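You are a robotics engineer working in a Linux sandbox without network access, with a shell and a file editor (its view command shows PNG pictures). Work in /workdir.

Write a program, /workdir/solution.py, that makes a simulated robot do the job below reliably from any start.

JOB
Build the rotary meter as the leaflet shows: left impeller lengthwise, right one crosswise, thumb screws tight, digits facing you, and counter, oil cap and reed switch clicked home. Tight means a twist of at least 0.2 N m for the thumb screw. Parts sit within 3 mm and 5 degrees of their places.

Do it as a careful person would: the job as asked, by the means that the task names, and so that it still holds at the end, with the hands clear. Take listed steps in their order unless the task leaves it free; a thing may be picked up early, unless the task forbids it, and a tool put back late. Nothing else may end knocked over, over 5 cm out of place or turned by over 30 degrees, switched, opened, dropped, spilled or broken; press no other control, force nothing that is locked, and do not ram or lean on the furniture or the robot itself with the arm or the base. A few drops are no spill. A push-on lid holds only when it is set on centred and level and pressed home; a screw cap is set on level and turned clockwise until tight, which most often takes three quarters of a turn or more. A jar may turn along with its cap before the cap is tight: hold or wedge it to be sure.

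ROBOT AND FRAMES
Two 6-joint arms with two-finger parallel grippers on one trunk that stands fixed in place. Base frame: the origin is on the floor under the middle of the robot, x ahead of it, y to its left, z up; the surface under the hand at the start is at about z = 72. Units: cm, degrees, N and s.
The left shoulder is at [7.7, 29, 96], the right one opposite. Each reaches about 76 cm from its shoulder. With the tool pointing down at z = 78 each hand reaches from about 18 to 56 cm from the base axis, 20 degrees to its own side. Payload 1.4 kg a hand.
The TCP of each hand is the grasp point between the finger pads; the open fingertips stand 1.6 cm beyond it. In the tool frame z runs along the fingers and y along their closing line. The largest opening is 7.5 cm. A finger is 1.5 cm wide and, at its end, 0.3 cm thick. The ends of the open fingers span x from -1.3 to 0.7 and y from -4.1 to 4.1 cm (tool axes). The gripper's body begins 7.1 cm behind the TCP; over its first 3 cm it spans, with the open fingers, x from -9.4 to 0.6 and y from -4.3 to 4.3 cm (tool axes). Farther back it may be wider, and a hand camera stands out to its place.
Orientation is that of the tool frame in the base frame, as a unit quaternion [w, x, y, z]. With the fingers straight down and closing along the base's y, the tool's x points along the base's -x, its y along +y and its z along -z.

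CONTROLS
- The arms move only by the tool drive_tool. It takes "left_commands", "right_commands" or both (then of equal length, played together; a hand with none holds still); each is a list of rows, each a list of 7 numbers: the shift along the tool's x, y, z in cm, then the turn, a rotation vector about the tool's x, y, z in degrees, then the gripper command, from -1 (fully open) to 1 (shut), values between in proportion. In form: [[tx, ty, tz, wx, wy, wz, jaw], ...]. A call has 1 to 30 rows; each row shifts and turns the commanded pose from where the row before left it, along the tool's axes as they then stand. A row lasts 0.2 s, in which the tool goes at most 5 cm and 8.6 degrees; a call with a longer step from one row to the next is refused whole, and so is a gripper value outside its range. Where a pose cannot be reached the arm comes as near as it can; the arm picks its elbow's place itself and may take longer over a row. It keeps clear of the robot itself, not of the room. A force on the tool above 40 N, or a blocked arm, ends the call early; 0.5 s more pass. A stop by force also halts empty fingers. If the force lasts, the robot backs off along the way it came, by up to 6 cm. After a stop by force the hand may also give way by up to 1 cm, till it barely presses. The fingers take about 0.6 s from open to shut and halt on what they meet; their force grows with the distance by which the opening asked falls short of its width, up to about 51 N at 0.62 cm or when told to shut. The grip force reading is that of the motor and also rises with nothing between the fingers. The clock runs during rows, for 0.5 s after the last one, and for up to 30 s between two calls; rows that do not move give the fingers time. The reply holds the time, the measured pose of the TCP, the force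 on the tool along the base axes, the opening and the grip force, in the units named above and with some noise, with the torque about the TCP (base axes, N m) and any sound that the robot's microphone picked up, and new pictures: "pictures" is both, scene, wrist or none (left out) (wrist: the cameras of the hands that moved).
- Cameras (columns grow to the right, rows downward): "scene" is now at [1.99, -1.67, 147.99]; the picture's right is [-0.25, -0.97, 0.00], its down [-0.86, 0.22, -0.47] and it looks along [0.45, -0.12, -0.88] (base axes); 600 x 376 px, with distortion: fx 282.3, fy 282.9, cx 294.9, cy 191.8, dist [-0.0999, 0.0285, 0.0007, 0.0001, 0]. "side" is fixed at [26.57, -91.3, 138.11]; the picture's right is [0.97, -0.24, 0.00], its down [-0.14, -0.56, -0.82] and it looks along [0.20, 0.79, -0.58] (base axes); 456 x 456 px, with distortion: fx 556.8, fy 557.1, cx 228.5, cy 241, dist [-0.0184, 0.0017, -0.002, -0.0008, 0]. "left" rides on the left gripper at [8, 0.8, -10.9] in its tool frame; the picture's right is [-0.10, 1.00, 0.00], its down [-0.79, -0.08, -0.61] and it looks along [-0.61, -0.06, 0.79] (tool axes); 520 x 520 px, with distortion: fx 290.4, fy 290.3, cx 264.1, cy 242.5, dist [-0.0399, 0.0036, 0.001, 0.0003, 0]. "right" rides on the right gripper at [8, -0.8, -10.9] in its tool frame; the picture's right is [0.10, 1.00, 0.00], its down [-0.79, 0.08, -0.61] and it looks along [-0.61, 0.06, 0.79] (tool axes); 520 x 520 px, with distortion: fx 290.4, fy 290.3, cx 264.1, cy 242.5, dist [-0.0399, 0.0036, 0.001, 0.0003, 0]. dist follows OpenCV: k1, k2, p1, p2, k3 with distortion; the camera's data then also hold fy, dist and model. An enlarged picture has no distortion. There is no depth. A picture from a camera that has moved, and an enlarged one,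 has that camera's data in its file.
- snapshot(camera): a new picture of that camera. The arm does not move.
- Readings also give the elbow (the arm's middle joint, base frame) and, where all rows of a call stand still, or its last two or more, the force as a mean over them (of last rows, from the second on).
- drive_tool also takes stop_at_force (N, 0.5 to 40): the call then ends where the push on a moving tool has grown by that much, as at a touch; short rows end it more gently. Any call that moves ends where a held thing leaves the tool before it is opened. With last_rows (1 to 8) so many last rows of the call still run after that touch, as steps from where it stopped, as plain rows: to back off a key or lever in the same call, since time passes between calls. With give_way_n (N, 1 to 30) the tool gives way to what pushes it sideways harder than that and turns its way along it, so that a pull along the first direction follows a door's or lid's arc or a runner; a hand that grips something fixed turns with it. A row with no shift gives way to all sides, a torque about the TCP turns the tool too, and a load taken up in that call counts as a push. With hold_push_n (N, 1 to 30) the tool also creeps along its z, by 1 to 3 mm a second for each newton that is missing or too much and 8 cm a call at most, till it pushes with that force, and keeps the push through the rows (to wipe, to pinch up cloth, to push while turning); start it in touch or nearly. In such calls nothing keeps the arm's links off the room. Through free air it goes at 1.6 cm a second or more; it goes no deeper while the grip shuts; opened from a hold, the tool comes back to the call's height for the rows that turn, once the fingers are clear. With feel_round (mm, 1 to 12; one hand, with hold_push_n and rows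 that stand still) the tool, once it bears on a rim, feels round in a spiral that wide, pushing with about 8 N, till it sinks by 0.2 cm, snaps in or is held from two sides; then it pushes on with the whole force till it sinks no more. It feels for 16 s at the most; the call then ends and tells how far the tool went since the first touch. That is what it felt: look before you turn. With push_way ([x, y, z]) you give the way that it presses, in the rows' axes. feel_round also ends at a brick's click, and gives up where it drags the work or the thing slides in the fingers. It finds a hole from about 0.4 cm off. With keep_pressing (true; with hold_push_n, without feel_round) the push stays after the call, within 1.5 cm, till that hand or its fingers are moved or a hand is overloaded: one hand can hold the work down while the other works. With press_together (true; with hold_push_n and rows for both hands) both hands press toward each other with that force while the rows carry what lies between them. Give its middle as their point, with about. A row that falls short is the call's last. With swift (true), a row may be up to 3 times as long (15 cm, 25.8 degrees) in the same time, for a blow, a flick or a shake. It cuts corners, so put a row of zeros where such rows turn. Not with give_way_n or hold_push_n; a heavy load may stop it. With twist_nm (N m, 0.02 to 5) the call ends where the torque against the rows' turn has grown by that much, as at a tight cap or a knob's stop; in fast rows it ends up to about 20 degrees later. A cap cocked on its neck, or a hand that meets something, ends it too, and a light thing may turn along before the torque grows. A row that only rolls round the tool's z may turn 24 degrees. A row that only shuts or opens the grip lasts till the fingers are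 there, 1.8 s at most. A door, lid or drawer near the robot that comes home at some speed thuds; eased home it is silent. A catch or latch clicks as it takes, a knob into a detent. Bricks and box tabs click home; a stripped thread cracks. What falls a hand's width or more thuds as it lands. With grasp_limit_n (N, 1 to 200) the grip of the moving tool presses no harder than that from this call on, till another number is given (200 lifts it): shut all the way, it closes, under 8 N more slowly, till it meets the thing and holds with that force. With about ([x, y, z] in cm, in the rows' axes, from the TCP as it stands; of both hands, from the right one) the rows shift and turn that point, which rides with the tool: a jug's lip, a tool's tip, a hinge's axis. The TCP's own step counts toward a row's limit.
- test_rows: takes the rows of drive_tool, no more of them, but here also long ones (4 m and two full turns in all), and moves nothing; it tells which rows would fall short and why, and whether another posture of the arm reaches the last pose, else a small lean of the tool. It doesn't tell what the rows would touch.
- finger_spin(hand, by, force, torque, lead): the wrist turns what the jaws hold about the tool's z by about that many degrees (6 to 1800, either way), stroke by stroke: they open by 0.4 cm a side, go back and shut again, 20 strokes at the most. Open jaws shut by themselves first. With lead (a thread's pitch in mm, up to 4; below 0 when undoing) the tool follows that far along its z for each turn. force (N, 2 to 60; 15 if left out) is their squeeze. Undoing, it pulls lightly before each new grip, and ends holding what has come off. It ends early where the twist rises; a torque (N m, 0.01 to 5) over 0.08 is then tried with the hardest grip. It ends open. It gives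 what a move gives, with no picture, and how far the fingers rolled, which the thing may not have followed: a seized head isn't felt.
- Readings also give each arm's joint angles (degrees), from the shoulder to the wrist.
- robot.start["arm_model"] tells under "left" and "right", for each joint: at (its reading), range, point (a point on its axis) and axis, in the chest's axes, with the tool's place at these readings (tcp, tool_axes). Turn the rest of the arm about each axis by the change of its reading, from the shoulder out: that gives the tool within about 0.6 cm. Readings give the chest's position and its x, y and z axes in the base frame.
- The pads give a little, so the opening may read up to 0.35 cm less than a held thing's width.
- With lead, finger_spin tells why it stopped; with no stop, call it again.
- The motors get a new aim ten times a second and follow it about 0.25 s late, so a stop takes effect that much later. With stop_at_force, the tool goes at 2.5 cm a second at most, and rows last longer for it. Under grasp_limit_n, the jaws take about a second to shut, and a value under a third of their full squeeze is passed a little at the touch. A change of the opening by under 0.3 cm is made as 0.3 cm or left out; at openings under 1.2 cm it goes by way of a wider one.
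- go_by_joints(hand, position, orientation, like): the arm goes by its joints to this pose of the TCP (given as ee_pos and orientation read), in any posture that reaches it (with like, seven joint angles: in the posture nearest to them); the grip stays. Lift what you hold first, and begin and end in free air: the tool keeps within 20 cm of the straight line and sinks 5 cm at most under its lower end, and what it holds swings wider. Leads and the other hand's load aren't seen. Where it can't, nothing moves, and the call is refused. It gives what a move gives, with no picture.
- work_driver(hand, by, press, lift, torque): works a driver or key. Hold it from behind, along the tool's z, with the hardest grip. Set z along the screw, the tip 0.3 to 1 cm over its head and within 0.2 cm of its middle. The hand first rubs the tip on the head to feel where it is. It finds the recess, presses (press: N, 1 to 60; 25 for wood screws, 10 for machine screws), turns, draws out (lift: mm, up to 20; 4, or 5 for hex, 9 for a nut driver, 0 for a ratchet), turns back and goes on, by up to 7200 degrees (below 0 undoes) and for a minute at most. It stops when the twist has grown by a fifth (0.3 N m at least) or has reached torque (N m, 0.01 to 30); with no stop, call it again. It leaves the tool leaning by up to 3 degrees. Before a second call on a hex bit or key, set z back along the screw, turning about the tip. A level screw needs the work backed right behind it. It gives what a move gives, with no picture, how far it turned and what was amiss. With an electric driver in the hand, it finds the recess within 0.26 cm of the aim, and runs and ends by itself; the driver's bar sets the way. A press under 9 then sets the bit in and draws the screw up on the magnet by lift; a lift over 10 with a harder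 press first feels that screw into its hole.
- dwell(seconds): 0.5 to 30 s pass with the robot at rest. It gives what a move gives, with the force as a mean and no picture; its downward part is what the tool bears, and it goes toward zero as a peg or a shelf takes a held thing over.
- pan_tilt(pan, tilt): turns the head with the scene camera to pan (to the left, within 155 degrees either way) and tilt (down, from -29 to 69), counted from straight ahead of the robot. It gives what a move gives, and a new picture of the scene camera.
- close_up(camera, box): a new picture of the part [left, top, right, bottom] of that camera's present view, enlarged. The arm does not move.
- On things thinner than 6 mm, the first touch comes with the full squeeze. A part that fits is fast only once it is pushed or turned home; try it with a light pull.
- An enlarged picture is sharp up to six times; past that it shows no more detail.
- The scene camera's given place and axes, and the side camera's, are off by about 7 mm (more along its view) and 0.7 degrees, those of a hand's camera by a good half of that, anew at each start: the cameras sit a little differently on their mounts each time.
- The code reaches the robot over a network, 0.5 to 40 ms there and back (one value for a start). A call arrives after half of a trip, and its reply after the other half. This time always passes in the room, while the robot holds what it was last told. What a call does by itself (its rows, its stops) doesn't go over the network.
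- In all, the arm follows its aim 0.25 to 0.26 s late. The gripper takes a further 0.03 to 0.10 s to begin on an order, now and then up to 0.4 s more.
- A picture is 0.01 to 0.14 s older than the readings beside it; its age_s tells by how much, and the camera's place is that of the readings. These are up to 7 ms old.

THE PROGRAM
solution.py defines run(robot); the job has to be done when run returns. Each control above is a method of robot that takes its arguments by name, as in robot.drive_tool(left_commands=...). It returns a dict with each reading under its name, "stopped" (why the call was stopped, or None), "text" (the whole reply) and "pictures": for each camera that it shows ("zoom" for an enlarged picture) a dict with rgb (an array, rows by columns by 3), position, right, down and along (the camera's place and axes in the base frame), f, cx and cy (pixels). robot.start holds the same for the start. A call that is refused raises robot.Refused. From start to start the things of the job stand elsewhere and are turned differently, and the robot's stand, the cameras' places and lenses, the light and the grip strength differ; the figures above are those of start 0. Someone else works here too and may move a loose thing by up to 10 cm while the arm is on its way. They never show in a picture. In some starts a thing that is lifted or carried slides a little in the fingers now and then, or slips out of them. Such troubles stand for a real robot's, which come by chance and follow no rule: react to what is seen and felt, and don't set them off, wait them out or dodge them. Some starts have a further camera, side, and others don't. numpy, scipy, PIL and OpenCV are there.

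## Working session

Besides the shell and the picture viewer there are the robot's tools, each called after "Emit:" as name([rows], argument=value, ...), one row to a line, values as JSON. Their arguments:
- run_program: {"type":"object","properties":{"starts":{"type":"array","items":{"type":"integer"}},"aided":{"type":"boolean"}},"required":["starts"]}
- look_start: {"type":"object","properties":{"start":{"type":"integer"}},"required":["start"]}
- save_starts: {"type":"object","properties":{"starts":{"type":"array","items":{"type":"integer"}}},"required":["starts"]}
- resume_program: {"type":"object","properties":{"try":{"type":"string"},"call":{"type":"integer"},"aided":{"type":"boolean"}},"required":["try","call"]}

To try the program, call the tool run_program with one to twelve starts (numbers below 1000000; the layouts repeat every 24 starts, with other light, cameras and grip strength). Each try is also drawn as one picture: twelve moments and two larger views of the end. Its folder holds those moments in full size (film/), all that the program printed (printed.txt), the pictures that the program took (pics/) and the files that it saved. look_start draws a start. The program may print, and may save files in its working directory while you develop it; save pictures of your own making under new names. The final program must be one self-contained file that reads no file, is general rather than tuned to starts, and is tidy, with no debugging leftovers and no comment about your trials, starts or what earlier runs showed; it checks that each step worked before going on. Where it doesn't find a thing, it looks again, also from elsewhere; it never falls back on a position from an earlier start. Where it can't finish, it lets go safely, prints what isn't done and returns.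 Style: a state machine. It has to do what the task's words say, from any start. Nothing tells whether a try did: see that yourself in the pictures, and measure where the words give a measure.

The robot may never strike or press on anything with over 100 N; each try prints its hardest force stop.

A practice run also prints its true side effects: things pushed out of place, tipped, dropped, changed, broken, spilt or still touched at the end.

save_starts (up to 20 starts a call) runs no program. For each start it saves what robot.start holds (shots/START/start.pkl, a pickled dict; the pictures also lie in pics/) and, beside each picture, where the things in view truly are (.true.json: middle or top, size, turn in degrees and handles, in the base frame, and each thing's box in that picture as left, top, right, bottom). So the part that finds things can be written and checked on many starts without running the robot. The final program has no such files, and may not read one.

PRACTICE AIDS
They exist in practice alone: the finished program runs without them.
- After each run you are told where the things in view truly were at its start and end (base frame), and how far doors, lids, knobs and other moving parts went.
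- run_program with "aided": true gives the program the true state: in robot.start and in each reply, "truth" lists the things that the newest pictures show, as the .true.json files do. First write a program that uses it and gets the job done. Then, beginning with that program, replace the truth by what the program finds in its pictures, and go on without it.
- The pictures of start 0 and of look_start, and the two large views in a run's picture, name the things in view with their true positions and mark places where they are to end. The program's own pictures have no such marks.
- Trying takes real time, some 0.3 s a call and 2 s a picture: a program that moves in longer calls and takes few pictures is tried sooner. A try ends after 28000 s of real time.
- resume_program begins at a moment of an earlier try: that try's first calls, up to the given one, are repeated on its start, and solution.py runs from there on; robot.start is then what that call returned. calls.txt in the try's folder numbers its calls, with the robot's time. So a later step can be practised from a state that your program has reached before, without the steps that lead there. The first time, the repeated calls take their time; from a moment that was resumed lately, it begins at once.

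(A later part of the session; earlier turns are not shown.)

```bash
cd /workdir && cat src/k_job.py; cat am.py; cat plan.py
```

```text
# ---------------------------------------------------------------------------
# The job, as a state machine
# ---------------------------------------------------------------------------

State = enum.Enum("State", "FIND_METER SURVEY CALIBRATE CHOOSE SEARCH APPROACH SHOVE GRASP LIFT CARRY INSERT PRESS "
                           "TIGHTEN RELEASE CHECK TAMP RECOVER PUT_BACK GIVE_UP FINISH DONE")


class Job:
    """Each state is a method of the same name, which returns the next state."""

    MOST_SETBACKS = 8       # for each step of the leaflet

    def __init__(self, robot):
        self.robot, self.scene = robot, Scene(robot)
        self.steps = list(LEAFLET_STEPS)
        self.setbacks = 0
        self.work = None

    def run(self, state=State.FIND_METER):
        after_mishap = {State.GIVE_UP: State.FINISH, State.FINISH: State.DONE}
        while state is not State.DONE:
            try:
                state = getattr(self, state.name.lower())()
            except (Mishap, self.robot.Refused) as mishap:
                state = after_mishap.get(state) or self._set_back(mishap, State.RECOVER)
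        if self.steps:
            print("Not done:", ", ".join(place.name for place in self.steps))

    def _set_back(self, reason, state, weight=1.0):
        print(f"Setback: {reason}")
        self.setbacks += weight
        return state if self.setbacks < self.MOST_SETBACKS else State.GIVE_UP

    def find_meter(self):
        for arm in self.scene.arms:
            self.scene.park(arm)
        return State.SURVEY if self.scene.find_meter() else State.GIVE_UP

    def survey(self):
        self.scene.survey()
        return State.CALIBRATE

    def calibrate(self):
        for arm in self.scene.arms:
            self.scene.calibrate(arm)
        return State.CHOOSE

    def choose(self):
        scene, place, meter = self.scene, self.steps[0], self.scene.meter.pose
        parts = [part for part in scene.things() if part.kind is place.kind and (place.thread or not part.built)]
        parts = [part for part in parts if length((part.frame - place.frame)[:2, 3]) < 1] or parts
        self.work = None
        if not parts:
            return State.SEARCH
        if place.thread:
            work = Tightening(scene, *plan_strokes(scene.arms, scene.clutter(parts[0]), meter, parts[0], place))
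        else:
            for part in parts:
                if part.doubtful:
                    scene.look_again(part)
            plan = cheapest([Planner(scene.arms, scene.clutter(part), meter, part).plan(place) for part in parts])
            work = Transfer(scene, plan) if plan.sweep is None else Shove(scene, plan)
        if not np.isfinite(work.plan.cost):
            return self._set_back(f"no hand gets at the {place.kind.name}", State.SURVEY, 4)
        self.work = work
        return State.APPROACH

    def search(self):
        kind = self.steps[0].kind
        self.work = None
        if self.scene.seek(kind):
            return State.CHOOSE
        return self._set_back(f"a {kind.name} is not to be seen", State.CHOOSE, 4)

    def approach(self):
        part = self.work.part
        before = part.pose
        if not self.work.approach():
            if part.built:
                raise Mishap(f"the {part.kind.name} does not show")
            self.scene.forget(part)
            return self._set_back(f"the {part.kind.name} is not where it was seen", State.SEARCH)
        gap = gap_between(before, part.pose)
        if length(gap[:3]) > 0.8 or length(gap[3:6 if part.kind.folds else 5]) > 8 * DEG:
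            return self._set_back(f"the {part.kind.name} lies a little differently", State.CHOOSE, 0.3)
        return State.SHOVE if isinstance(self.work, Shove) else State.GRASP

    def shove(self):
        self.work.sweep()
        return self._set_back(f"the {self.work.part.kind.name} had to be turned round first", State.SEARCH, 0.5)

    def grasp(self):
        self.work.surround()
        if self.work.place.thread:
            return State.TIGHTEN
        self.work.grip()
        return State.LIFT

    def lift(self):
        self.work.lift()
        return State.CARRY

    def carry(self):
        self.work.carry()
        return State.INSERT

    def insert(self):
        self.work.insert()
        return State.PRESS

    def press(self):
        self.work.press_home()
        return State.RELEASE

    def tighten(self):
        if not self.work.turn_down():
            raise Mishap("the thumb screw does not get tight")
        return State.RELEASE

    def release(self):
        self.work.release()
        return State.CHECK

    def check(self):
        work, place, part = self.work, self.work.place, self.work.part
        gap = work.gap_to_seat()
        if gap is None:
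            part.found = bool(part.built)
            return self._set_back(f"the {part.kind.name} is not where it was let go", State.SEARCH)
        if place is not self.steps[0]:
            return self._set_back(f"the {part.kind.name} has to be taken anew", State.CHOOSE, 0.5)
        if not work.is_seated(gap):
            tamps = part.kind is BEARING and length(gap[:2]) < 0.3 and gap[2] < 1.3 and self.setbacks % 3 < 2
            return self._set_back(f"the {place.name} does not sit right", State.TAMP if tamps else State.CHOOSE)
        part.built = place
        self.steps.pop(0)
        self.setbacks = 0
        self.scene.shunned.clear()
        return State.CHOOSE if self.steps else State.FINISH

    def tamp(self):
        self.work.tamp()
        return State.CHECK

    def recover(self):
        scene, work = self.scene, self.work
        if not work:
            return State.CALIBRATE if scene.meter.found else State.FIND_METER
        scene.shunned += [work.arm.pose, work.goal()]
        if not work.arm.held:
            work.arm.work_fingers(work.opening, grasp_limit_n=UNLIMITED_GRIP)
            work.withdraw()
            return State.CHOOSE
        if work.holding:
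            return State.LIFT if work.lifts < 2 else State.PUT_BACK
        work.disown()
        if length((work.part.pose - work.seat)[:2, 3]) > 1.5:
            return State.SURVEY
        work.arm.work_fingers(work.opening)
        work.withdraw()
        return State.CHECK

    def put_back(self):
        self.work.put_back()
        return State.CHOOSE

    def give_up(self):
        if self.work and self.work.arm.held:
            self.work.rise(2.5)
            self.work.put_back()
        elif self.work:
            self.work.arm.work_fingers(self.work.opening)
        return State.FINISH

    def finish(self):
        for arm in self.scene.arms:
            self.scene.park(arm)
        return State.DONE


def run(robot):
    Job(robot).run()
# arm error model comparison against truth
from dev import *
from scipy.optimize import least_squares
def data(run,side):
    d=glob.glob('runs/'+run.replace('_','_start'))[0];L=load(d);k=Linkage(L[0][3],side)
    B=body_from_truth(L[0][3]['truth']);F=[];f=open(d+'/fits.pkl','rb')
    try:
        while 1: F.append(pickle.load(f))
    except EOFError: pass
    Q={};W={}
    for n,name,kw,r,dt in L:
        if side+'_ee_pos' in r and r.get(side+'_joint angles'):
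            q=k.from_reading(r[side+'_joint angles']);w=r[side+'_grasp_force']
        Q[n]=q;W[n]=w
    mount=inverse(k.tool(Q[0]))@stated_camera(L[0][3]['pictures'][side]);D=[]
    for x in F:
        if x['cam']!=side or x['match']<.7: continue
        n=x['n']
        if x['name']=='meter body': D.append((n,Q[n],apply(x['frame'],(0,0,5.9)),apply(B,(0,0,5.9)),x['frame'][:3,:3],B[:3,:3]))
        elif x['name'] in KIND and W[n]<5:
            kd=KIND[x['name']];p=apply(x['frame'],kd.shape.middle);g=apply(k.tool(Q[n])@mount,p)
            c=[t for t in L[n][3].get('truth',[]) if t['name']==x['name'] and t['tilt']<2 and length(t['centre']-g)<2.5]
            if len(c)==1: D.append((n,Q[n],p,np.r_[c[0]['centre'][:2],c[0]['foot_top_z'][0]+kd.shape.middle[2]],None,None))
    return k,mount,D
def fit(k,mount,D,model):
    q=np.array([d[1] for d in D]);p=np.array([d[2] for d in D]);P=np.array([d[3] for d in D]);ib=[i for i,d in enumerate(D) if d[4] is not None]
    R=np.array([D[i][4] for i in ib]);RB=D[ib[0]][5]
    sd=np.r_[[6*DEG if 'j' in model else 1e-5]*6,.4,.4,.4,[.5*DEG]*3,[3 if 'b' in model else 1e-4]*3,[6*DEG if 't' in model else 1e-5]*3,[6*DEG if 'w' in model else 1e-5]*3,[.1 if 's' in model else 1e-6]*6,[.5 if 'g' in model else 1e-6]*2]
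    def res(x,full=False):
        x=x*sd;qq=q+x[:6]+x[21:27]*(q-Arm.USUAL_POSTURE)
        Fr=k.frames(q);r=lambda i:length((Fr[i][:,:3,3]-k.base)[:,:2])
        qq[:,1]+=x[27]*(r(4)-45)*DEG;qq[:,2]+=x[28]*(r(4)-r(2)-25)*DEG
        T=k.tool(qq)@nudge(np.r_[0,0,0,x[15:18]]);T[:,:3,:3]=nudge(np.r_[0,0,0,x[18:21]])[:3,:3]@T[:,:3,:3]
        C=pose(x[12:15])@T@mount@nudge(x[6:12])
        e=np.einsum('nij,nj->ni',C[:,:3,:3],p)+C[:,:3,3]-P;er=Rotation.from_matrix(C[ib,:3,:3]@R@RB.T).as_rotvec()/DEG
        return (e,er,x) if full else np.r_[e.ravel()/.12,er.ravel()/.25,x/sd]
    s=least_squares(res,np.zeros(len(sd)),loss='soft_l1');return (s.cost,*res(s.x,True))
if __name__=='__main__':
  np.set_printoptions(precision=1,suppress=True,linewidth=200)
  for run in sys.argv[2:]:
    for side in('left','right'):
        k,m,D=data(run,side);print(run,side,len(D))
        for model in sys.argv[1].split(','):
            c,e,er,x=fit(k,m,D,model)
            print(re.sub(' +',' ',' '.join(map(str,(' ',model,'%.0f'%c,'rms %.2f %.2f'%(np.sqrt((e**2).mean()),np.sqrt((er**2).mean())),*[v for c_,v in (('j',x[:6]/DEG),('b',x[12:15]),('t',x[15:18]/DEG),('w',x[18:21]/DEG),('s',x[21:27]*100),('g',x[27:]*10)) if c_ in model],'m',x[6:9])))))
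from dev import *
import os
class FA:
    def __init__(s,st,h): s.linkage=Linkage(st,h);s.side=h;s.offsets=np.zeros(6)
    margin=Arm.margin;strength=Arm.strength;_strain=Arm._strain;MOST_STRAIN=Arm.MOST_STRAIN;STIFFNESS=Arm.STIFFNESS
class FT:
    def __init__(s,k,T): s.kind=k;s.shape=k.shape;s.pose=T;s.built=False
def layout(s):
    fn=f'/workdir/lay/lay{s}.pkl'
    if s>11:
        d=glob.glob(f'runs/01[56]_start{s}')[0];return (*pickle.load(open(glob.glob(d+'/lay*.pkl')[0],'rb')),load(d)[0][3])
    if not os.path.exists(fn):
        p=surveyed(s);known=[(BODY,np.eye(4)),(RACK,np.eye(4)),(NEIGHBOURS,np.eye(4))]
        known.append((LEAFLET,Search(p,p.T,FIGURE).finds(Patch((12,20,0),(16,10),(STANDING,),range(-10,11,10)))[0].frame))
        for t in p.truth:
            if t['name'] not in KIND: continue
            k=KIND[t['name']];c=apply(inverse(p.B),t['centre'])
            if t['tilt']<10: f=inverse(p.B)@pose([*t['centre'][:2],t['foot_top_z'][0]])@turn('z',t['yaw']*DEG)
            else: f=Search(p,p.T,k).finds(Patch((*c[:2],0),(1,1),k.rests),lambda f:abs(tilt_of(f.frame)/DEG-t['tilt'])<10)[0].frame
            known.append((k,f))
        pickle.dump((p.B,[(k.name,f) for k,f in known],load(p.dir)[0][3]),open(fn,'wb'));surveyed.cache_clear()
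    return pickle.load(open(fn,'rb'))
def check(s,B,known,st):
    arms=[FA(st,h) for h in('left','right')];T=[FT(KIND[n],B@f) for n,f in known];out=[];t0=time.time()
    for pl in LEAFLET_STEPS:
        if pl.thread:
            t=min([t for t in T if t.kind is SCREW],key=lambda t:length((t.pose-B@pl.frame)[:3,3]))
            p,sw=plan_strokes(arms,Clutter(np.vstack([apply(o.pose,o.shape.skin) for o in T if o is not t])),B,t,pl)
            out.append('T %s%.1f p%d sw%d'%(p.arm.side[0].upper(),p.cost,180-tilt_of(p.part.pose@p.grasp)/DEG,sw/DEG+.5));continue
        for i in range(4):
            P=[Planner(arms,Clutter(np.vstack([apply(o.pose,o.shape.skin) for o in T if o is not t])),B,t).plan(pl) for t in T if t.kind is pl.kind and not t.built]
            if not P: out.append('NONE '+pl.kind.name);break
            p=min(P,key=lambda p:p.cost)
            tool=B@p.place.frame@p.spin@p.grasp
            out.append('%s %s%.1f p%d/%d%s'%(pl.kind.name.split()[-1][:3],p.arm.side[0].upper(),p.cost,180-tilt_of(p.part.pose@p.grasp)/DEG,180-tilt_of(tool)/DEG,'' if p.place is pl else ' ->'+p.place.name if p.sweep is None else ' SHOVE %d'%(gap_between(p.part.pose,B@p.place.frame)[5]/DEG)))
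            p.part.pose=B@p.place.frame
            if p.place is pl: p.part.built=True;break
    print(s,'%.0fs'%(time.time()-t0),'|'.join(out),flush=True)
if __name__=='__main__':
    for s in map(int,sys.argv[1:]): check(s,*layout(s))
```

```bash
cd /workdir && cat src/i_scene.py; cat src/d_parts.py
```

```text
# ---------------------------------------------------------------------------
# The scene: finding things, keeping track of them, and moving among them
# ---------------------------------------------------------------------------

BENCH = Patch((-1, 2, 0), (38, 25))
LARGEST_FIRST = (COVER, PLATE, COUNTER, IMPELLER, GEAR, MAGNET, BEARING, CAP, REED, SCREW, DOWEL)


class Scene:
    """Everything on the table is kept in the frame of the meter's body."""

    LEAST_MATCH, MOST_SURPRISE, SURE_SCORE = 0.4, 7.0, 4.0

    def __init__(self, robot):
        self.belief = Belief()
        self.arms = [Arm(robot, side, self.belief) for side in ("left", "right")]
        self.head = Head(robot, self.belief)
        self.meter, self.rack, self.neighbours, self.leaflet = (
            Thing(self.belief, kind) for kind in (BODY, RACK, NEIGHBOURS, LEAFLET))
        self.parts = [Thing(self.belief, place.kind) for place in LEAFLET_STEPS if not place.thread]
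        self.calibrated = []
        self.mistaken = []      # kinds and frames that a closer look did not bear out
        self.shunned = []       # tool poses at which something has failed

    def things(self, *left_out):
        every = (self.meter, self.rack, self.neighbours, self.leaflet, *self.parts)
        return [thing for thing in every if thing.found and thing not in left_out]

    def missing(self, kind):
        return [part for part in self.parts if part.kind is kind and not part.found]

    def landmarks(self):
        """The large pieces of the meter that show from above: body and plate, and later cover and counter."""
        pieces = [self.meter, *(part for part in self.parts if part.built and part.kind.folds == 1)]
        return pieces[2:] or pieces

    def pose_of(self, place):
        """A place goes along with the piece that has its hole or pin."""
        for part in self.parts:
            if place.host and part.built is place.host:
                return part.pose @ inverse(place.host.frame) @ place.frame
        return self.meter.pose @ place.frame

    def clutter(self, *left_out):
        things = self.things(*left_out, *(arm.held for arm in self.arms))
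        skins = [apply(thing.pose, thing.shape.skin) for thing in things]
        return Clutter(np.vstack([np.zeros((0, 3)), *skins]), self.shunned)

    # Looking at what is known

    def _screens(self, camera, *left_out):
        view = inverse(camera.pose)
        return [(thing.shape, view @ thing.pose) for thing in self.things() + [arm.fingers for arm in self.arms]
                if thing not in left_out]

    def _fit(self, camera, picture, thing, prior):
        expected = inverse(camera.pose) @ thing.pose
        screens = screens_before(thing.shape, expected, self._screens(camera, thing))
        return Fit(picture, thing.shape, expected, prior, screens, thing.kind.spins)

    def match(self, camera, picture, thing, slack=None):
        """Learns from how a thing shows in a picture; slack is by how much it may have moved unnoticed."""
        rows = thing.jacobian_from(camera)
        sight = thing.shape.middle - apply(inverse(thing.pose), camera.pose[:3, 3])
        prior = rows @ self.belief.covariance @ rows.T + doubt(0.012, 0.15)
        prior[:3, :3] += np.outer(sight, sight) * (0.003 + 0.01 / thing.shape.radius) ** 2
        fit = self._fit(camera, picture, thing, prior)
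        if slack is not None:
            wide = self._fit(camera, picture, thing, prior + slack)
            if wide.match > self.LEAST_MATCH and wide.merit > fit.merit + 0.06:
                thing.loosen(slack)
                fit, prior = wide, prior + slack
        if fit.match < self.LEAST_MATCH or fit.surprise > self.MOST_SURPRISE:
            return False
        self.belief.learn(rows, prior, step_of(inverse(fit.expected) @ fit.frame), fit.information)
        return True

    def look_at(self, arm, thing, margin=0.6, slack=None):
        return self.match(arm.camera, arm.camera.picture_of(thing.corners, margin), thing, slack)

    def look_at_meter(self, camera, margin=0.6):
        """Tells whether the meter shows where it should."""
        landmarks = self.landmarks()
        picture = camera.picture_of(np.vstack([thing.corners for thing in landmarks]), margin)
        return any([self.match(camera, picture, thing) for thing in landmarks])

    # Finding what is not

    def forget(self, part):
        part.found = False
        self.mistaken.append((part.kind, part.frame))

    def find_meter(self):
        for aside in (None, 0, -35, 35):
            if aside is not None:
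                self.head.turn_to(np.array([50, aside, TABLE]))
            if self._spot_meter():
                return True
        return False

    def _spot_meter(self):
        camera = self.head.camera
        picture = Picture(camera.enlarged(camera.size / 2, 1.8))
        table = Patch((48, 0, TABLE), (28, 60), yaws=range(-170, 0, 10))
        for find in Search(picture, inverse(camera.pose), BODY).finds(table)[:3]:
            self.meter.put(find.frame, doubt((1, 1, 0.1), (0.05, 0.05, 2)))
            self.head.turn_to(self.meter.middle)
            if self.look_at_meter(camera, 3):
                for fixture in (self.rack, self.neighbours):
                    fixture.put(np.eye(4), doubt(0.02, 0.02), self.meter)
                self.meter.found = self.rack.found = self.neighbours.found = True
                break
        return self.meter.found

    def survey(self):
        """Looks for all loose things anew, with the head's camera."""
        for arm in self.arms:
            self.park(arm)
        for part in self.parts:
            part.found = bool(part.built)
        camera = self.head.camera
        picture = camera.mosaic_of(apply(self.meter.pose, BENCH.corners), 5)
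        self.match(camera, picture, self.meter)
        behind = Patch((12, 20, 0), (18, 12), yaws=range(-20, 21, 10))
        for find in Search(picture, inverse(camera.pose) @ self.meter.pose, FIGURE).finds(behind)[:1]:
            self.leaflet.put(find.frame, doubt(0.3, 1), self.meter)
            self.leaflet.found = True
        self._search(camera, picture, LARGEST_FIRST, BENCH)

    def seek(self, kind):
        """Looks for the missing parts of a kind: where they were, from the head, and then all over by hand."""
        for part in self.missing(kind):
            self.search_by_hand(kind, apply(part.frame, kind.shape.middle))
        if self.missing(kind):
            self.survey()
        for spot in ((-4, 7), (4, 7), (0, -11), *itertools.product((-23, 23), (11, -11))):
            if self.missing(kind):
                self.search_by_hand(kind, spot)
        return not self.missing(kind)

    def look_again(self, part):
        """Finds a part anew from near by; where that fails, it is taken to lie as it was seen."""
        part.found = part.doubtful = False
        try:
            self.search_by_hand(part.kind, apply(part.frame, part.shape.middle), 3)
        finally:
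            part.found = True

    def search_by_hand(self, kind, spot, reach=13):
        """Looks for a kind of part round a spot, with the camera of the hand that sees it best."""
        patch = Patch((*spot[:2], 0), (reach, reach))
        arm = self._face(self.arms, apply(self.meter.pose, patch.middle), range(-90, 91, 30), WIDEST)
        if arm:
            picture = arm.camera.mosaic_of(apply(self.meter.pose, patch.corners), 1.85)
            for thing in self.landmarks():
                self.match(arm.camera, picture, thing)
            self._search(arm.camera, picture, [kind], patch)

    def _search(self, camera, picture, kinds, area):
        """Takes the sure finds at once, and the weaker ones where nothing else has claimed the room."""
        view = inverse(camera.pose) @ self.meter.pose
        weaker = []
        for kind in kinds:
            holes = [[Patch(hole, (0.7, 0.7), (IN_HOLE,))] for hole in kind.holes]
            levels = [Patch(level.middle, level.reach, kind.rests) for level in (area, *self._ledges())]
            for patches in itertools.takewhile(lambda _: self.missing(kind), [*holes, levels]):
                search = Search(picture, view, kind, self._screens(camera))
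                allowed = functools.partial(self._has_room, kind, area=area)
                for find in best_first(find for patch in patches if area.holds(patch.middle, patch.reach)
                                       for find in search.finds(patch, allowed)):
                    if find.score > self.SURE_SCORE or find.rest is IN_HOLE:
                        self._take_in(camera, kind, find)
                    else:
                        weaker.append((kind, find))
        for kind, find in sorted(weaker, key=lambda pair: -pair[1].score):
            self._take_in(camera, kind, find)

    def _ledges(self):
        """The top of the rack, and that of the meter as far as it is built."""
        top = {BODY: BODY_TOP, PLATE: PLATE_TOP}.get(self.landmarks()[-1].kind, COVER_TOP)
        return Patch((*RACK.shape.middle[:2], RACK_TOP), (8, 9.5)), Patch((0, 0, top), (6.5, 3))

    def _has_room(self, kind, find, area=BENCH):
        middle = apply(find.frame, kind.shape.middle)
        if not area.holds(middle, 1):
            return False
        if any(kind is other and length(apply(frame, kind.shape.middle) - middle) < 0.7 and find.score < self.SURE_SCORE
               for other, frame in self.mistaken):
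            return False
        core = apply(self.meter.pose @ find.frame, kind.shape.core)
        if core[:, 0].min() < DECK_FRONT + 4:
            return False
        return not any(thing.shape.contains(apply(inverse(thing.pose), core)).mean() > 0.04
                       for thing in self.things(self.rack if find.rest is IN_HOLE else None)
                       if length(thing.middle - core.mean(0)) < thing.shape.radius + 2 * kind.shape.radius)

    def _take_in(self, camera, kind, find):
        if self.missing(kind) and self._has_room(kind, find):
            part = min(self.missing(kind), key=lambda part: length((part.frame - find.frame)[:3, 3]))
            part.put(find.frame, find.rest.covariance(0.4, 4), self.meter)
            part.found, part.doubtful = True, find.rest.lying and camera is self.head.camera

    # Moving among them

    def travel(self, arm, joints, **options):
        arm.follow(self.clutter().route(arm, joints), **options)

    def park(self, arm):
        if abs(arm.joints - arm.parking).max() > 8 * DEG:
            self.travel(arm, arm.parking, rest=0)

    def make_way_for(self, arm):
        for other in self.arms:
            if other is not arm:
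                self.park(other)

    def calibrate(self, arm):
        """Learns, from two views of the meter, how an arm and its camera differ from their readings."""
        if arm not in self.calibrated:
            views = (self._face([arm], self.meter.middle, [yaw], 4) and self._take_bearings(arm)
                     for yaw in (-40, 40, 0, 20, -20))
            if len(list(itertools.islice(filter(None, views), 2))) < 2:
                raise Mishap(f"the {arm.side} hand's camera does not see the meter")
            self.calibrated.append(arm)

    def _take_bearings(self, arm):
        tips = apply(arm.pose, arm.fingers.shape.edges[:, 0])
        self.match(arm.camera, arm.camera.picture_of(tips, 0.5), arm.fingers)
        return self.look_at_meter(arm.camera, 3)

    def _face(self, arms, target, yaws, opening):
        """Brings a hand to where its camera sees a point past the fingertips. Gives that arm, if there is one."""
        clutter, offers = self.clutter(), []
        views = np.array(list(itertools.product((15, 19, 24, 30), range(-5, 50, 5), yaws)))
        for arm in arms:
            away = target - arm.linkage.base
            facing = pose(target) @ turn("z", np.arctan2(away[1], away[0]))
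            tools = np.array([facing @ turn("y", -pitch * DEG) @ turn("z", yaw * DEG) @ DOWN @ shift(z=-distance)
                              for distance, pitch, yaw in views])
            costs = abs(views - (15, 15, 0)) @ (0.1, 0.01, 0.01) + length(away) / 100
            costs += clutter.blockage(apply(tools, arm.camera.frame[:3, 3]), target)
            good = (arm.margin(tools) > 5 * DEG) & (np.minimum(*clutter.clearances(tools, Hand(WIDEST))) > 5)
            offers += [(cost, arm, tool) for cost, tool in zip(costs[good], tools[good])]
        if not offers:
            return None
        _, arm, tool = min(offers, key=lambda offer: offer[0])
        self.make_way_for(arm)
        arm.open_to(opening)
        self.travel(arm, arm.linkage.joints(tool))
        return arm


# ---------------------------------------------------------------------------
# The meter and the hand. A part's frame lies in the middle of its foot: x right, y back, z up.
# ---------------------------------------------------------------------------

TABLE = 72.0
DECK_EDGE = DECK_FRONT, DECK_TOP = 15.7, 85.2       # of the slab on which the robot's arms stand
FRONT, BOARD = turn("x", np.pi / 2), shift(z=0.4) @ turn("x", 67 * DEG)
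BODY_TOP, PLATE_TOP, COVER_TOP, RACK_TOP = 5.9, 7.3, 11.3, 1.6
CASE = oblong(12.8, 5.9, 0.45)
SHAFTS = ((-1.6, 0.0), (1.6, 0.0))
DOWEL_HOLES = ((-4.6, 1.8), (4.6, 1.8))
SCREW_HOLES = ((-5.3, -0.4), (5.3, -0.4))
BOSS, NIPPLE, REED_HOLE = (-1.6, 0.0), (2.5, 1.3), (0.0, 0.6)
RACKED_IMPELLERS, RACKED_SCREWS = ((-25.5, 9, 0.8), (-16.5, 9, 0.8)), ((-25.5, 1.5, 0.4), (-16.5, 1.5, 0.4))
RACKED_DOWELS, RACKED_REED = ((-26.5, -5, 0.4), (-21, -5, 0.4)), ((-15.5, -5, 0.4),)
TEETH = 32
LOWER_RIM, UPPER_RIM, NO_RIM = (True, False), (False, True), (False, False)


class Rest:
    """A way of lying: the axis is tilted about a point of it, so far along it and so high up."""

    def __init__(self, tilt=0.0, along=0.0, height=0.0, slack=(0.5, 0.5)):
        self.tilted = turn("x", tilt * DEG) @ shift(z=-along)
        self.frame, self.slack = shift(z=height) @ self.tilted, slack
        self.lying = tilt % 180 != 0

    def covariance(self, across, degrees):
        change = adjoint(inverse(self.tilted))
        return change @ doubt((across, across, 0.05), (*self.slack, degrees)) @ change.T


STANDING, IN_HOLE = Rest(), Rest(slack=(2.5, 2.5))


@dataclass
class Grip:
    """Where the fingers may close: on the origin of a frame and along its y, at some turns about the part's axis."""

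    width: float
    frame: np.ndarray
    yaws: tuple = ()        # any, if none are given
    cost: float = 0.0
    pitches: range = range(-140, 141, 5)
    advance: float = 0.0    # so far the open fingers go on along the part's axis before they close

    def span(self, skew):
        """The width of the part between fingers that stand askew to it."""
        return self.width + 2.8 * abs(np.tan(skew))


def grips(width, *heights, yaws=(), cost=0.0):
    return tuple(Grip(width, shift(z=height), yaws, cost + 0.25 * rank) for rank, height in enumerate(heights))


@dataclass
class Lever:
    """A push from the side, near one end, swings a long part about a pivot."""

    end: tuple
    pivot: tuple
    half_width: float


@dataclass(eq=False)
class Kind:
    name: str
    shape: Shape
    grips: tuple = ()
    folds: int = 0          # how often it looks alike in one turn about its axis; 0 for a round part
    spins: tuple = (0,)     # turns about its axis to try when matching it, for details that repeat
    rests: tuple = (STANDING,)
    holes: tuple = ()       # the places that the rack has for it
    tints: tuple = ()       # pairs of a colour and the points of its skin that have it
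    levers: tuple = ()
    weight: float = 0.2     # newtons


def drilled(shape, z, *patterns):
    for radius, places in patterns:
        for place in places:
            shape.mark(arc(radius, *place), z)
    return shape


def body_shape():
    shape = Shape(0.25).prism(CASE, 0.1, BODY_TOP).prism(oblong(16.7, 10.93), 0, 0.1, rims=UPPER_RIM)
    meet = np.arccos(1.6 / 2.41) / DEG
    chamber = arc(2.41, 1.6, 0, meet - 180, 180 - meet, 60)[:-1]
    shape.mark(np.vstack([chamber, -chamber]), BODY_TOP)
    drilled(shape, BODY_TOP, (0.31, SCREW_HOLES), (0.39, DOWEL_HOLES))
    drilled(shape, 0.15, (0.58, itertools.product((-7.78, 7.78), (-4.8, 4.8))))
    for x in (-4.18, 4.18):
        shape.mark(oblong(2.9, 2.3, x=x, y=3.24), 2.95, FRONT)
    port = arc(2.0, 0, 3.13)
    return shape.prism(port, -5.17, 5.17, FRONT, rims=NO_RIM).mark(arc(1.49, 0, 3.13), 5.17, FRONT)


def impeller_shape():
    roll = np.exp(1j * np.linspace(0, np.pi / 2, 20, endpoint=False))
    lobe, waist = 5 * roll - roll ** 5, 1j * (3 * roll + roll ** -3)[::2]
    cycloid = np.r_[lobe, waist, -lobe, -waist] * 0.386 * np.exp(-1j * np.pi / 4)
    outline = np.c_[cycloid.real, cycloid.imag]
    shape = Shape(0.12).wall(outline - 0.025 * unit(outline), 0.8, 4.87).block(oblong(2.4, 1.5), 0.8, 4.87)
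    shape.block(arc(1.1, -1.2), 0.8, 4.87).block(arc(1.1, 1.2), 0.8, 4.87)
    return shape.prism(arc(0.395), 4.87, 9.32).mark(arc(0.25), 9.47).prism(arc(0.395), 0, 0.8, rims=NO_RIM)


def dowel_shape():
    return Shape(0.1).prism(arc(0.4), 0.15, 3.45).block(arc(0.25), 0, 3.6).mark(arc(0.25), 3.6)


def ring_shape(chamfer, height, *radii):
    shape = Shape(0.1).block(arc(1.1 - chamfer), 0, chamfer).prism(arc(1.1), chamfer, height)
    return drilled(shape, height, *((radius, [(0, 0)]) for radius in radii))


def gear_shape():
    angles = (np.arange(TEETH)[:, None] + [-0.38, -0.14, 0.14, 0.38]).ravel() * 2 * np.pi / TEETH
    teeth = np.tile([1.476, 1.663, 1.663, 1.476], TEETH)[:, None] * np.c_[np.cos(angles), np.sin(angles)]
    return Shape(0.08).block(arc(1.55), 0, 0.8).mark(teeth, 0.8).prism(arc(0.8), 0.8, 1.4).mark(arc(0.455), 1.4)


def plate_shape():
    return drilled(Shape().prism(CASE, 0, 1.4), 1.4, (1.14, SHAFTS), (0.36, SCREW_HOLES), (0.43, DOWEL_HOLES))


def cover_shape():
    shape = Shape().prism(CASE, 0.02, 4).prism(arc(0.86, *BOSS), 4, 4.81).prism(arc(0.545, *NIPPLE), 4, 4.79)
    return drilled(shape, 4, (0.37, SCREW_HOLES))


def screw_shape():
    shape = Shape(0.04).wall(arc(0.3), 0.2, 0.2, rims=LOWER_RIM)
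    shape.spacing = 0.1
    shape.block(arc(0.15), 0, 0.2).prism(arc(0.3), 0.2, 6.36, rims=NO_RIM).prism(arc(0.61), 6.36, 7.03, rims=LOWER_RIM)
    return shape.prism(arc(1.26), 7.03, 8.1, rims=LOWER_RIM).block(arc(1.1), 8.1, 8.3).mark(arc(1.102), 8.31)


def counter_shape():
    shape = Shape(0.15).prism(oblong(4.6, 4.0, 0.29), 0, 3.6).mark(arc(0.433, *REED_HOLE), 3.6)
    return shape.mark(oblong(4.02, 2.02, y=2.08), 2.02, FRONT).mark(oblong(3.69, 1.15, y=2.3), 2.02, FRONT)


def cap_shape():
    shape = Shape(0.1).block(arc(0.9), 0, 1.65).wall(arc(0.9), 0, 0.25, rims=LOWER_RIM)
    return shape.wall(arc(0.94), 0.35, 1.5, rims=NO_RIM).wall(arc(0.9), 1.6, 1.65, rims=UPPER_RIM).mark(arc(0.78), 1.77)


def reed_shape():
    shape = Shape(0.1).block(arc(0.28), 0, 0.12).bevel(0.28, 0, -1).prism(arc(0.405), 0.125, 1.2)
    shape.bevel(0.643, 1.2, -1).block(arc(0.643), 1.2, 3.39).prism(arc(0.74), 1.295, 3.29).bevel(0.643, 3.39, 1)
    return shape.prism(arc(0.4), 3.39, 3.885).bevel(0.3, 3.985, 1)


def rack_shape():
    shape = Shape(0.3).prism(oblong(16, 18.9, 0.45, -21, 2.25), 0, RACK_TOP)
    holes = ((0.44, RACKED_IMPELLERS), (0.36, RACKED_SCREWS), (0.47, RACKED_DOWELS + RACKED_REED))
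    return drilled(shape, RACK_TOP, *((radius, np.array(places)[:, :2]) for radius, places in holes))


def leaflet_shape():
    sheet = oblong(41.4, 40, x=-11.8, y=20)
    corners = apply(BOARD, at_height(sheet, 0))
    return Shape(0.5).block(sheet, -0.4, 0, BOARD).solid(np.vstack([corners, corners * (1, 1, 0)]))


def figure_shape():
    """The dark view from above in the lower right corner of the leaflet, by which the leaflet is found."""
    shape = Shape(0.3).block(oblong(10.4, 7.2, y=4.85), -0.4, 0, BOARD).mark(oblong(10.4, 7.2, y=4.85), 0, BOARD)
    return shape.mark(oblong(8.1, 3.9, 0.3, y=4.85), 0, BOARD).mark(oblong(17.6, 0.02), 0, BOARD)


def neighbours_shape():
    """The tray to the left of the mat, and the other station with its glass tube to the right."""
    shape = Shape(0.5).block(oblong(18.4, 43, 0.5, -45.3, 2.6), 0, 3).block(oblong(11, 18, 0.5, 41, 2), 0, 1.6)
    return shape.block(oblong(30, 25, 1, 52, -1.5), 0, 5).block(arc(1.5, 38.2, 8.5), 0, 14)


def rings(radius, *heights, at=(0, 0)):
    return np.vstack([at_height(arc(radius, *at, count=12), z) for z in heights])


# A colour: weights for the logarithms of red, green and blue, and the least that their sum comes to.
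RED, GREEN, BLUE = ((1, -1, 0), 0.16), ((-0.5, 1, -0.5), 0.08), ((-1, 0, 1), 0.14)
YELLOW, DARK, NOT_BLACK = ((0.5, 0.5, -1), 0.06), ((-0.33, -0.33, -0.33), 0.15), ((0.33, 0.33, 0.33), -0.6)
NOT_YELLOW, NOT_RED = ((-0.5, -0.5, 1), -0.16), ((-1, 1, 0), -0.28)
ACROSS, LENGTHWISE, LEVEL = (0, 180), (90, 270), (2, 0.5)
BY_AN_END = tuple(Lever((5.0 * side, 0, 0.9), (-3.3 * side, 0, 0.9), 2.95) for side in (-1, 1))
BY_A_LOBE = tuple(Grip(4.07, shift(x, 0, 2.83) @ turn("x", -np.pi / 2) @ turn("z", facing), ACROSS, 2, range(-46, 47, 2))
                  for x in (-1.6, 1.6) for facing in (0, np.pi))
BY_THE_STUB = (Grip(0.78, shift(z=-0.4), cost=4, pitches=range(127, 145, 2), advance=0.7),)

BODY = Kind("meter body", body_shape(), folds=1, tints=((YELLOW, at_height(oblong(11, 4.6), BODY_TOP)),))
RACK = Kind("rack", rack_shape(), folds=1)
LEAFLET = Kind("leaflet", leaflet_shape(), folds=1)
FIGURE = Kind("figure", figure_shape(), folds=1, tints=((DARK, apply(BOARD, at_height(oblong(9, 5, 0.3, y=4.85), 0))),))
SPOT = Kind("spot for the closed fingers", Shape(0.1).block(arc(0.05), 0, 0.05), folds=1,
            grips=tuple(Grip(0, turn("x", lean * DEG), pitches=range(-60, 61, 5)) for lean in range(-60, 61, 10)))
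NEIGHBOURS = Kind("neighbours", neighbours_shape())
IMPELLER = Kind("impeller", impeller_shape(), grips(0.78, 7.0, 7.6, 8.2) + grips(4.6, 3.6, 2.0, yaws=LENGTHWISE)
                + BY_A_LOBE + BY_THE_STUB, folds=2, holes=RACKED_IMPELLERS, weight=1.1,
                rests=(STANDING, *(Rest(tilt, 0.8, 1.1 * np.sin(tilt * DEG), (5, 3)) for tilt in (90, 73, 57))),
                tints=((DARK, np.vstack([rings(1.1, 2, 4, at=(x, 0)) for x in (-1.2, 1.2)])),))
DOWEL = Kind("dowel pin", dowel_shape(), grips(0.8, 2.4, 2.7), rests=(STANDING, Rest(90, 1.8, 0.4, LEVEL)),
             holes=RACKED_DOWELS)
PLATE = Kind("head plate", plate_shape(), grips(5.9, 0.8, 1.0, 1.15, yaws=ACROSS), folds=1, weight=2.8, levers=BY_AN_END,
             tints=((DARK, np.vstack([rings(0.2, 1.4, at=hole) for hole in DOWEL_HOLES])),
                    (NOT_YELLOW, at_height(oblong(7, 4.6), 1.4))))
BEARING = Kind("ball bearing", ring_shape(0.09, 1.1, 0.896, 0.603, 0.528), grips(2.2, 1.1, 1.2, 0.95),
               tints=((RED, rings(0.75, 1.1)), (NOT_RED, rings(1.1, 0.5, 0.8, 1.1))))
GEAR = Kind("timing gear", gear_shape(), grips(3.1, 0.85, 1.0, 1.1),
            spins=tuple(np.arange(-1, 2) * 2 * np.pi / TEETH / 3))
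MAGNET = Kind("magnet coupling", ring_shape(0.02, 1.2, 0.95, 0.622, 0.452), grips(2.2, 0.95, 1.1, 1.25),
              tints=((RED, np.vstack([rings(1.05, 1.2), rings(1.1, 0.3, 0.6, 0.9)])),))
COVER = Kind("gear cover", cover_shape(), grips(5.9, 2.0, 3.0, yaws=ACROSS), folds=1, weight=5.0, levers=BY_AN_END,
             tints=((YELLOW, at_height(oblong(8, 5), 4)),))
SCREW = Kind("thumb screw", screw_shape(), grips(2.4, 7.65) + grips(0.57, 4.8, cost=3),
             rests=(STANDING, *(Rest(tilt, 7.65, 1.25, (4, 0.5)) for tilt in (82, 96, 102))),
             holes=RACKED_SCREWS,
             tints=((DARK, np.vstack([rings(1.25, 7.4, 7.9), rings(0.6, 8.3)])), (NOT_BLACK, rings(0.28, 2, 3.5, 5))))
COUNTER = Kind("counter", counter_shape(), grips(4.0, 2.0, 2.8, yaws=ACROSS) + grips(4.6, 2.0, 2.8, yaws=LENGTHWISE), folds=1,
               tints=((DARK, rings(0.2, 3.6, at=REED_HOLE)),), weight=0.7)
CAP = Kind("oil cap", cap_shape(), grips(1.8, 1.0, 1.3),
           rests=(STANDING, Rest(90, 0.9, 0.9, LEVEL)), tints=((BLUE, rings(0.9, 0.6, 1.2)),))
REED = Kind("reed switch", reed_shape(), grips(1.46, 2.4, 2.8), rests=(STANDING, Rest(90, 2.3, 0.75, LEVEL)),
            holes=RACKED_REED, tints=((GREEN, rings(0.74, 1.8, 2.3, 2.8)),))


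@dataclass(eq=False)
class Place:
    """Where a part is to go, in the frame of the meter's body."""

    name: str
    kind: Kind
    frame: np.ndarray
    gates: tuple = ()       # where it threads in or on: how high above its place, and at which level of the part
    drop: float = 0.0       # it is let go so far above its place, where the fingers can't follow it
    leeway: float = 0.25    # and may be let go so much higher still
    push: float = 3.0       # newtons
    clicks: float = 0.0     # under about so many newtons
    thread: float = 0.0     # so far it is screwed down to here, from where an earlier step has set it
    play: bool = False      # nothing holds it exactly in its place
    host: "Place" = None    # the place of the piece that takes it, if that is not the body

    @property
    def entry(self):
        return self.gates[0][0] if self.gates else 0.0

    @property
    def clear(self):
        """So far above its place the part's foot is level with the first gate."""
        return sum(self.gates[0]) if self.gates else 0.0


def both(kind, spots, z, prefix="", **how):
    return [Place(f"{prefix}{side} {kind.name}", kind, shift(*spot, z), **how)
            for side, spot in zip(("left", "right"), spots)]


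COVER_PLACE = Place("gear cover", COVER, shift(z=PLATE_TOP), ((3.1, 0), (1.0, 0)), push=6, play=True)
COUNTER_PLACE = Place("counter", COUNTER, shift(*BOSS, COVER_TOP), ((0.8, 0),), clicks=24, play=True,
                      host=COVER_PLACE)
LEAFLET_STEPS = (
    Place("left impeller", IMPELLER, shift(*SHAFTS[0], 0.9), ((4.2, 0.8), (0.8, 0))),
    Place("right impeller", IMPELLER, shift(*SHAFTS[1], 0.9) @ turn("z", np.pi / 2), ((4.2, 0.8), (0.8, 0))),
    *both(DOWEL, DOWEL_HOLES, 4.7, gates=((1.2, 0),), push=8),
    Place("head plate", PLATE, shift(z=BODY_TOP), ((4.5, 0), (2.4, 0)), push=6),
    *both(BEARING, SHAFTS, 6.6, gates=((3.8, 0),), drop=0.35, leeway=0.3),
    *both(GEAR, SHAFTS, 7.7, gates=((2.7, 0),), push=6),
    Place("magnet coupling", MAGNET, shift(*SHAFTS[0], 9.1), ((1.3, 0),), push=6),
    COVER_PLACE,
    *both(SCREW, SCREW_HOLES, 5.6, gates=((5.7, 0),), drop=0.4, leeway=2.0, push=2, host=COVER_PLACE),
    *both(SCREW, SCREW_HOLES, 5.0, "tight ", thread=0.6, host=COVER_PLACE),
    COUNTER_PLACE,
    Place("oil cap", CAP, shift(*NIPPLE, COVER_TOP), ((0.9, 0),), clicks=14, host=COVER_PLACE),
    Place("reed switch", REED, shift(*BOSS) @ shift(*REED_HOLE, 13.7), ((1.2, 0),), clicks=20, host=COUNTER_PLACE),
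)

WIDEST, UNLIMITED_GRIP = 7.5, 200
PINCH = np.array([0.0, 0.0, 1.0])       # the point between the pads, in the tool's frame, that takes a part
FINGER = np.array([                     # cross-sections of a finger: z, back edge, inner face, outer face
    (1.6, -0.51, 0.0, 0.285), (-1.06, -2.82, 0.06, 0.77), (-2.8, -4.42, 0.2, 1.47),
    (-4.3, -6.5, 0.2, 2.1), (-5.0, -9.4, 0.2, 2.3), (-7.1, -9.4, 0.2, 2.3)])
FINGER_FRONT = 0.645


@functools.cache
def fingers_shape(width):
    shape = Shape(0.12)
    for side in (-1, 1):
        sections = [np.array([(x, side * (width / 2 + y), z) for x, y in
                              ((FINGER_FRONT, inner), (FINGER_FRONT, outer), (back, outer), (back, inner))])
                    for z, back, inner, outer in FINGER]
        shape.loft(sections[:3]).solid(np.vstack(sections[2:]))
    return shape


class Hand:
    """The room that a hand takes up, in the tool's frame. Its camera sits a little to one side."""

    def __init__(self, width, mirror=0):
        self.width = width
        self.camera = shift(8.75, -0.87 * mirror, -11.85) @ turn("y", -37.6 * DEG)
        fingers = [(x, side * (width / 2 + outer), z) for z, back, _, outer in FINGER
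                   for x in (FINGER_FRONT, back) for side in (-1, 1)]
        self.tips = np.array(fingers[:4])
        self.corners = np.vstack([fingers[4:], *itertools.product((-9.4, 0.6), (-4.3, 4.3), (-7.0,)),
                                  apply(self.camera, list(itertools.product((-1.25, 1.25), repeat=3)))])

    def distances(self, points):
        """About how far points lie from the fingers, and from the rest of the hand."""
        x, y, z = np.moveaxis(points, -1, 0)
        depth, back, _, outer = FINGER[::-1].T
        aside = abs(y) - self.width / 2
        fingers = np.maximum.reduce([x - FINGER_FRONT, 0.75 * (np.interp(z, depth, back) - x), z - depth[-1],
                                     depth[0] - z, -aside, aside - np.interp(z, depth, outer)])
        rails = np.maximum.reduce([abs(x + 4.4) - 5.0, abs(y) - 4.3, abs(z + 8.0) - 1.2])
        motor = np.maximum(np.hypot(x + 4.4, y) - 2.9, z + 8.0)
        bracket = np.maximum.reduce([abs(x - 3) - 5, abs(y) - 1.2, abs(z + 11.85) - 0.6])
        camera = abs(apply(inverse(self.camera), points)).max(-1) - 1.25
        return fingers, np.minimum.reduce([rails, motor, bracket, camera])
```

```bash
cd /workdir && cat src/c_shape.py; cat sh.py; cat sv.py; cat exp/fast.py
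```

```text
# ---------------------------------------------------------------------------
# Shapes: edges to match in pictures, convex solids that hide things, skin points to keep clear of
# ---------------------------------------------------------------------------

def arc(radius, x=0.0, y=0.0, start=0.0, end=360.0, count=36):
    angles = np.linspace(start, end, count, endpoint=abs(end - start) < 360) * DEG
    return np.c_[x + radius * np.cos(angles), y + radius * np.sin(angles)]


def oblong(size_x, size_y, radius=0.01, x=0.0, y=0.0):
    """A rectangle with rounded corners, anticlockwise."""
    corners = ((1, 1), (-1, 1), (-1, -1), (1, -1))
    return np.vstack([arc(radius, x + i * (size_x / 2 - radius), y + j * (size_y / 2 - radius),
                          90 * k, 90 * k + 90, 6) for k, (i, j) in enumerate(corners)])


def at_height(outline, z):
    return np.c_[outline, np.full(len(outline), float(z))]


def along(line, spacing, closed=True):
    """Evenly spaced points of a polyline, and its direction at each."""
    line = np.vstack([line, line[:1]]) if closed else np.asarray(line, float)
    legs = np.diff(line, axis=0)
    run = np.r_[0, np.cumsum(length(legs))]
    count = max(16 if closed else 1, round(run[-1] / spacing))
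    marks = (np.arange(count) + 0.5) * run[-1] / count
    leg = np.searchsorted(run, marks) - 1
    return line[leg] + unit(legs[leg]) * (marks - run[leg])[:, None], unit(legs[leg])


class Shape:
    def __init__(self, spacing=0.2):
        self.spacing = spacing
        self.edges = np.zeros((0, 4, 3))    # point, direction, normals of the two faces that meet there
        self.sharp = np.zeros(0, bool)      # the other edges show only where they are the outline
        self.solids = []                    # the bounding planes of each convex piece
        self.corners = np.zeros((0, 3))
        self.skin = np.zeros((0, 3))
        self.core = np.zeros((0, 3))        # points well inside
        self.middle, self.radius = np.zeros(3), 0.0

    def _add_edges(self, points, directions, first, second, sharp=True):
        rows = np.stack(np.broadcast_arrays(points, directions, first, second), 1)
        self.edges = np.vstack([self.edges, rows])
        self.sharp = np.r_[self.sharp, np.full(len(rows), sharp)]

    def solid(self, corners):
        hull = ConvexHull(corners)
        self.solids.append(np.unique(hull.equations.round(4), axis=0))
        corners = hull.points[hull.vertices]
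        self.corners = np.vstack([self.corners, corners])
        self.core = np.vstack([self.core, 0.7 * corners + 0.3 * corners.mean(0)])
        self.middle = (self.corners.min(0) + self.corners.max(0)) / 2
        self.radius = length(self.corners - self.middle).max()
        return self

    def block(self, outline, bottom, top, frame=np.eye(4)):
        """A convex prism that takes up room but has no edges to match."""
        rim = along(outline, 2 * self.spacing)[0]
        levels = np.linspace(bottom, top, 2 + int((top - bottom) / (4 * self.spacing)))
        middle = rim.mean(0)
        rings = 1 + int(length(rim - middle).min() / (4 * self.spacing))
        lid = [at_height(middle + (rim[::2] - middle) * k / rings, top) for k in range(1, rings)]
        self.skin = np.vstack([self.skin, apply(frame, np.vstack([at_height(rim, z) for z in levels] + lid))])
        return self.solid(apply(frame, np.vstack([at_height(outline[::2], z) for z in (bottom, top)])))

    def wall(self, outline, bottom, top, frame=np.eye(4), rims=(True, True)):
        """The edges of a prism: its lower and upper rim and the lines along its side."""
        def outward(directions):
            return np.cross(directions, UP) @ frame[:3, :3].T

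        for z, facing, wanted in zip((bottom, top), (-1, 1), rims):
            if wanted:
                points, directions = along(at_height(outline, z), self.spacing)
                self._add_edges(apply(frame, points), directions @ frame[:3, :3].T,
                                outward(directions), facing * frame[:3, 2])
        sides = outward(unit(at_height(np.roll(outline, -1, 0) - outline, 0)))
        heights = along([[bottom], [top]], self.spacing, closed=False)[0][:, 0]
        for z in heights:
            self._add_edges(apply(frame, at_height(outline, z)), frame[:3, 2],
                            sides, np.roll(sides, 1, 0), sharp=False)
        return self

    def prism(self, outline, bottom, top, frame=np.eye(4), rims=(True, True)):
        return self.block(outline, bottom, top, frame).wall(outline, bottom, top, frame, rims)

    def mark(self, outline, z, frame=np.eye(4)):
        """A closed line on a flat face: the rim of a hole, or a change of colour."""
        points, directions = along(apply(frame, at_height(outline, z)), self.spacing)
        self._add_edges(points, directions, frame[:3, 2], frame[:3, 2])
        return self

    def bevel(self, radius, z, facing):
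        """The small rim of a chamfer, round a face that looks up (1) or down (-1)."""
        points, directions = along(at_height(arc(radius), z), self.spacing)
        self._add_edges(points, directions, np.cross(directions, UP) + facing * UP, facing * UP)
        return self

    def loft(self, sections):
        """A solid through a row of cross-sections, of which only the outline is matched."""
        for k, (near, far) in enumerate(zip(sections, sections[1:])):
            self.solid(np.vstack([near, far]))
            faces = unit(np.cross(np.roll(near, -1, 0) - near, far - near))
            faces *= np.sign(((near - near.mean(0)) * faces).sum(1))[:, None]
            for i, face in enumerate(faces):
                self._add_edges(*along([near[i], far[i]], self.spacing, False), face, faces[i - 1], False)
                if k == 0:
                    end = unit(near.mean(0) - far.mean(0)) * [0, 0, 1]
                    self._add_edges(*along([near[i - 1], near[i]], self.spacing / 2, False), faces[i - 1], end, False)
        return self

    def facing_edges(self, eye):
        """Points and directions of the edges that are turned towards an eye."""
        first, second = np.einsum("nkj,nj->kn", self.edges[:, 2:], unit(eye - self.edges[:, 0])) > 0
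        shown = np.where(self.sharp, first | second, first != second)
        return self.edges[shown, 0], self.edges[shown, 1]

    def hides(self, eye, points, grown):
        """Which points lie in or behind this shape, grown by a margin, as seen from an eye."""
        hidden = np.zeros(len(points), bool)
        for planes in self.solids:
            outside = planes[:, :3] @ eye + planes[:, 3] - grown
            slope = (points - eye) @ planes[:, :3].T
            cut = -outside / np.where(abs(slope) < 1e-9, 1e-9, slope)
            enters = np.where(slope <= -1e-9, cut, 0).max(1, initial=0)
            leaves = np.where(slope > -1e-9, cut, 1).min(1, initial=1)
            hidden |= enters < leaves
        return hidden

    def contains(self, points):
        return np.any([(points @ planes[:, :3].T + planes[:, 3]).max(1) < -0.06 for planes in self.solids], 0)

    def visible_edges(self, eye):
        points, directions = self.facing_edges(eye)
        shown = ~self.hides(eye, points, -0.03)
        return points[shown], directions[shown]


from dev import *
a=sys.argv;show(glob.glob('runs/'+a[1].replace('_','_start'))[0],[int(x) for x in a[3:]],5 if int(a[2])<370 else 4,int(a[2]))
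# ./py sv.py RUN_S ... : survey with the current code on logged pictures
from dev import *
import lib
class Fake:
    class Refused(Exception): pass
    def __init__(s,d):
        f=open(d+'/log.pkl','rb');s.L=[]
        try:
            for i in range(30): s.L.append(pickle.load(f))
        except EOFError: pass
        s.start=s.L[0][3];s.c=collections.Counter();s.truth={}
        for k,v in s.start['pictures'].items(): v['rgb']=np.zeros({'scene':(376,600,3),'side':(456,456,3)}.get(k,(520,520,3)),np.uint8)
        s.F=sorted(glob.glob(d+'/pics/*zoom.png'),key=lambda f:int(f.split('/')[-1].split('_')[0]))
        for l in s.L:
            for t in l[3].get('truth',[]):
                if t['name'] in KIND and not any(o['name']==t['name'] and length(np.subtract(o['centre'],t['centre']))<1 for o in s.truth.values()): s.truth[len(s.truth)]=t
    def __getattr__(s,name):
        def g(**kw):
            L=[l for l in s.L if l[1]==name];r=dict(L[s.c[name]][3])
            if name=='close_up': r['pictures']={'zoom':dict(r['pictures']['zoom'],rgb=cv2.imread(s.F[s.c[name]])[...,::-1])}
            s.c[name]+=1;return r
        return g
def scene_of(run):
    d=glob.glob('/workdir/runs/'+run.replace('_','_start'))[0];r=Fake(d);s=Scene(r);s.park=lambda a:None
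    for a in s.arms: a.q=a.aim=a.parking
    s.find_meter();r.B=body_from_truth([t for l in r.L for t in l[3].get('truth',[])])
    i=[l[0] for l in r.L if l[1]=='pan_tilt'][0]+2;n=0
    while i+n<len(r.L) and r.L[i+n][1]=='close_up': n+=1
    s.pic=Picture(stitched([r.close_up()['pictures']['zoom'] for _ in range(n)]));s.head.camera.mosaic_of=lambda *a:s.pic
    s.true=[(t['name'],apply(inverse(r.B),t['centre']),t['tilt'],t['yaw']-yaw_of(r.B)/DEG) for t in r.truth.values()]
    return s
def test(run):
    s=scene_of(run);sc={};old=s._take_in
    def ti(c,k,f):
        old(c,k,f)
        for p in s.parts:
            if p.found: sc.setdefault(p,f.score)
    s._take_in=ti;t0=time.process_time();s.survey();o=[];used=set()
    for p in s.parts:
        if not p.found: continue
        m=apply(p.frame,p.shape.middle);c=[(length(t[1]-m),i) for i,t in enumerate(s.true) if t[0]==p.kind.name]
        e,i=min(c,default=(9,-1));et=tilt_of(p.frame)/DEG-s.true[i][2];ey=wrap(yaw_of(p.frame)/DEG-s.true[i][3],360) if p.kind.folds==1 else 0
        if e<1.2: used.add(i)
        if e>.6 or abs(et)>5 or abs(ey)>5: o.append('%s %s %.1f %s e%.1f t%d y%d'%('FALSE' if e>1.2 else 'off',p.kind.name,sc[p],m.round(),e,et,ey))
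        elif sc[p]<3.5: o.append('weak %s %.1f'%(p.kind.name,sc[p]))
    o+=['MISSED %s %s t%d'%(t[0],t[1].round(1),t[2]) for i,t in enumerate(s.true) if i not in used]
    print(run,'%.0fs'%(time.process_time()-t0),'; '.join(o),flush=True)
if __name__=='__main__':
    for r in sys.argv[1:]: test(r)
Job.MOST_SETBACKS=4.5
@wrapm(Job,'__init__')
def _(old,j,robot):
    old(j,robot);keep=int(robot.start['left_ee_pos'][0]*100+.5)%4==0
    j.steps=[p for p in j.steps if not p.thread or (keep and 'right' in p.name)]
```

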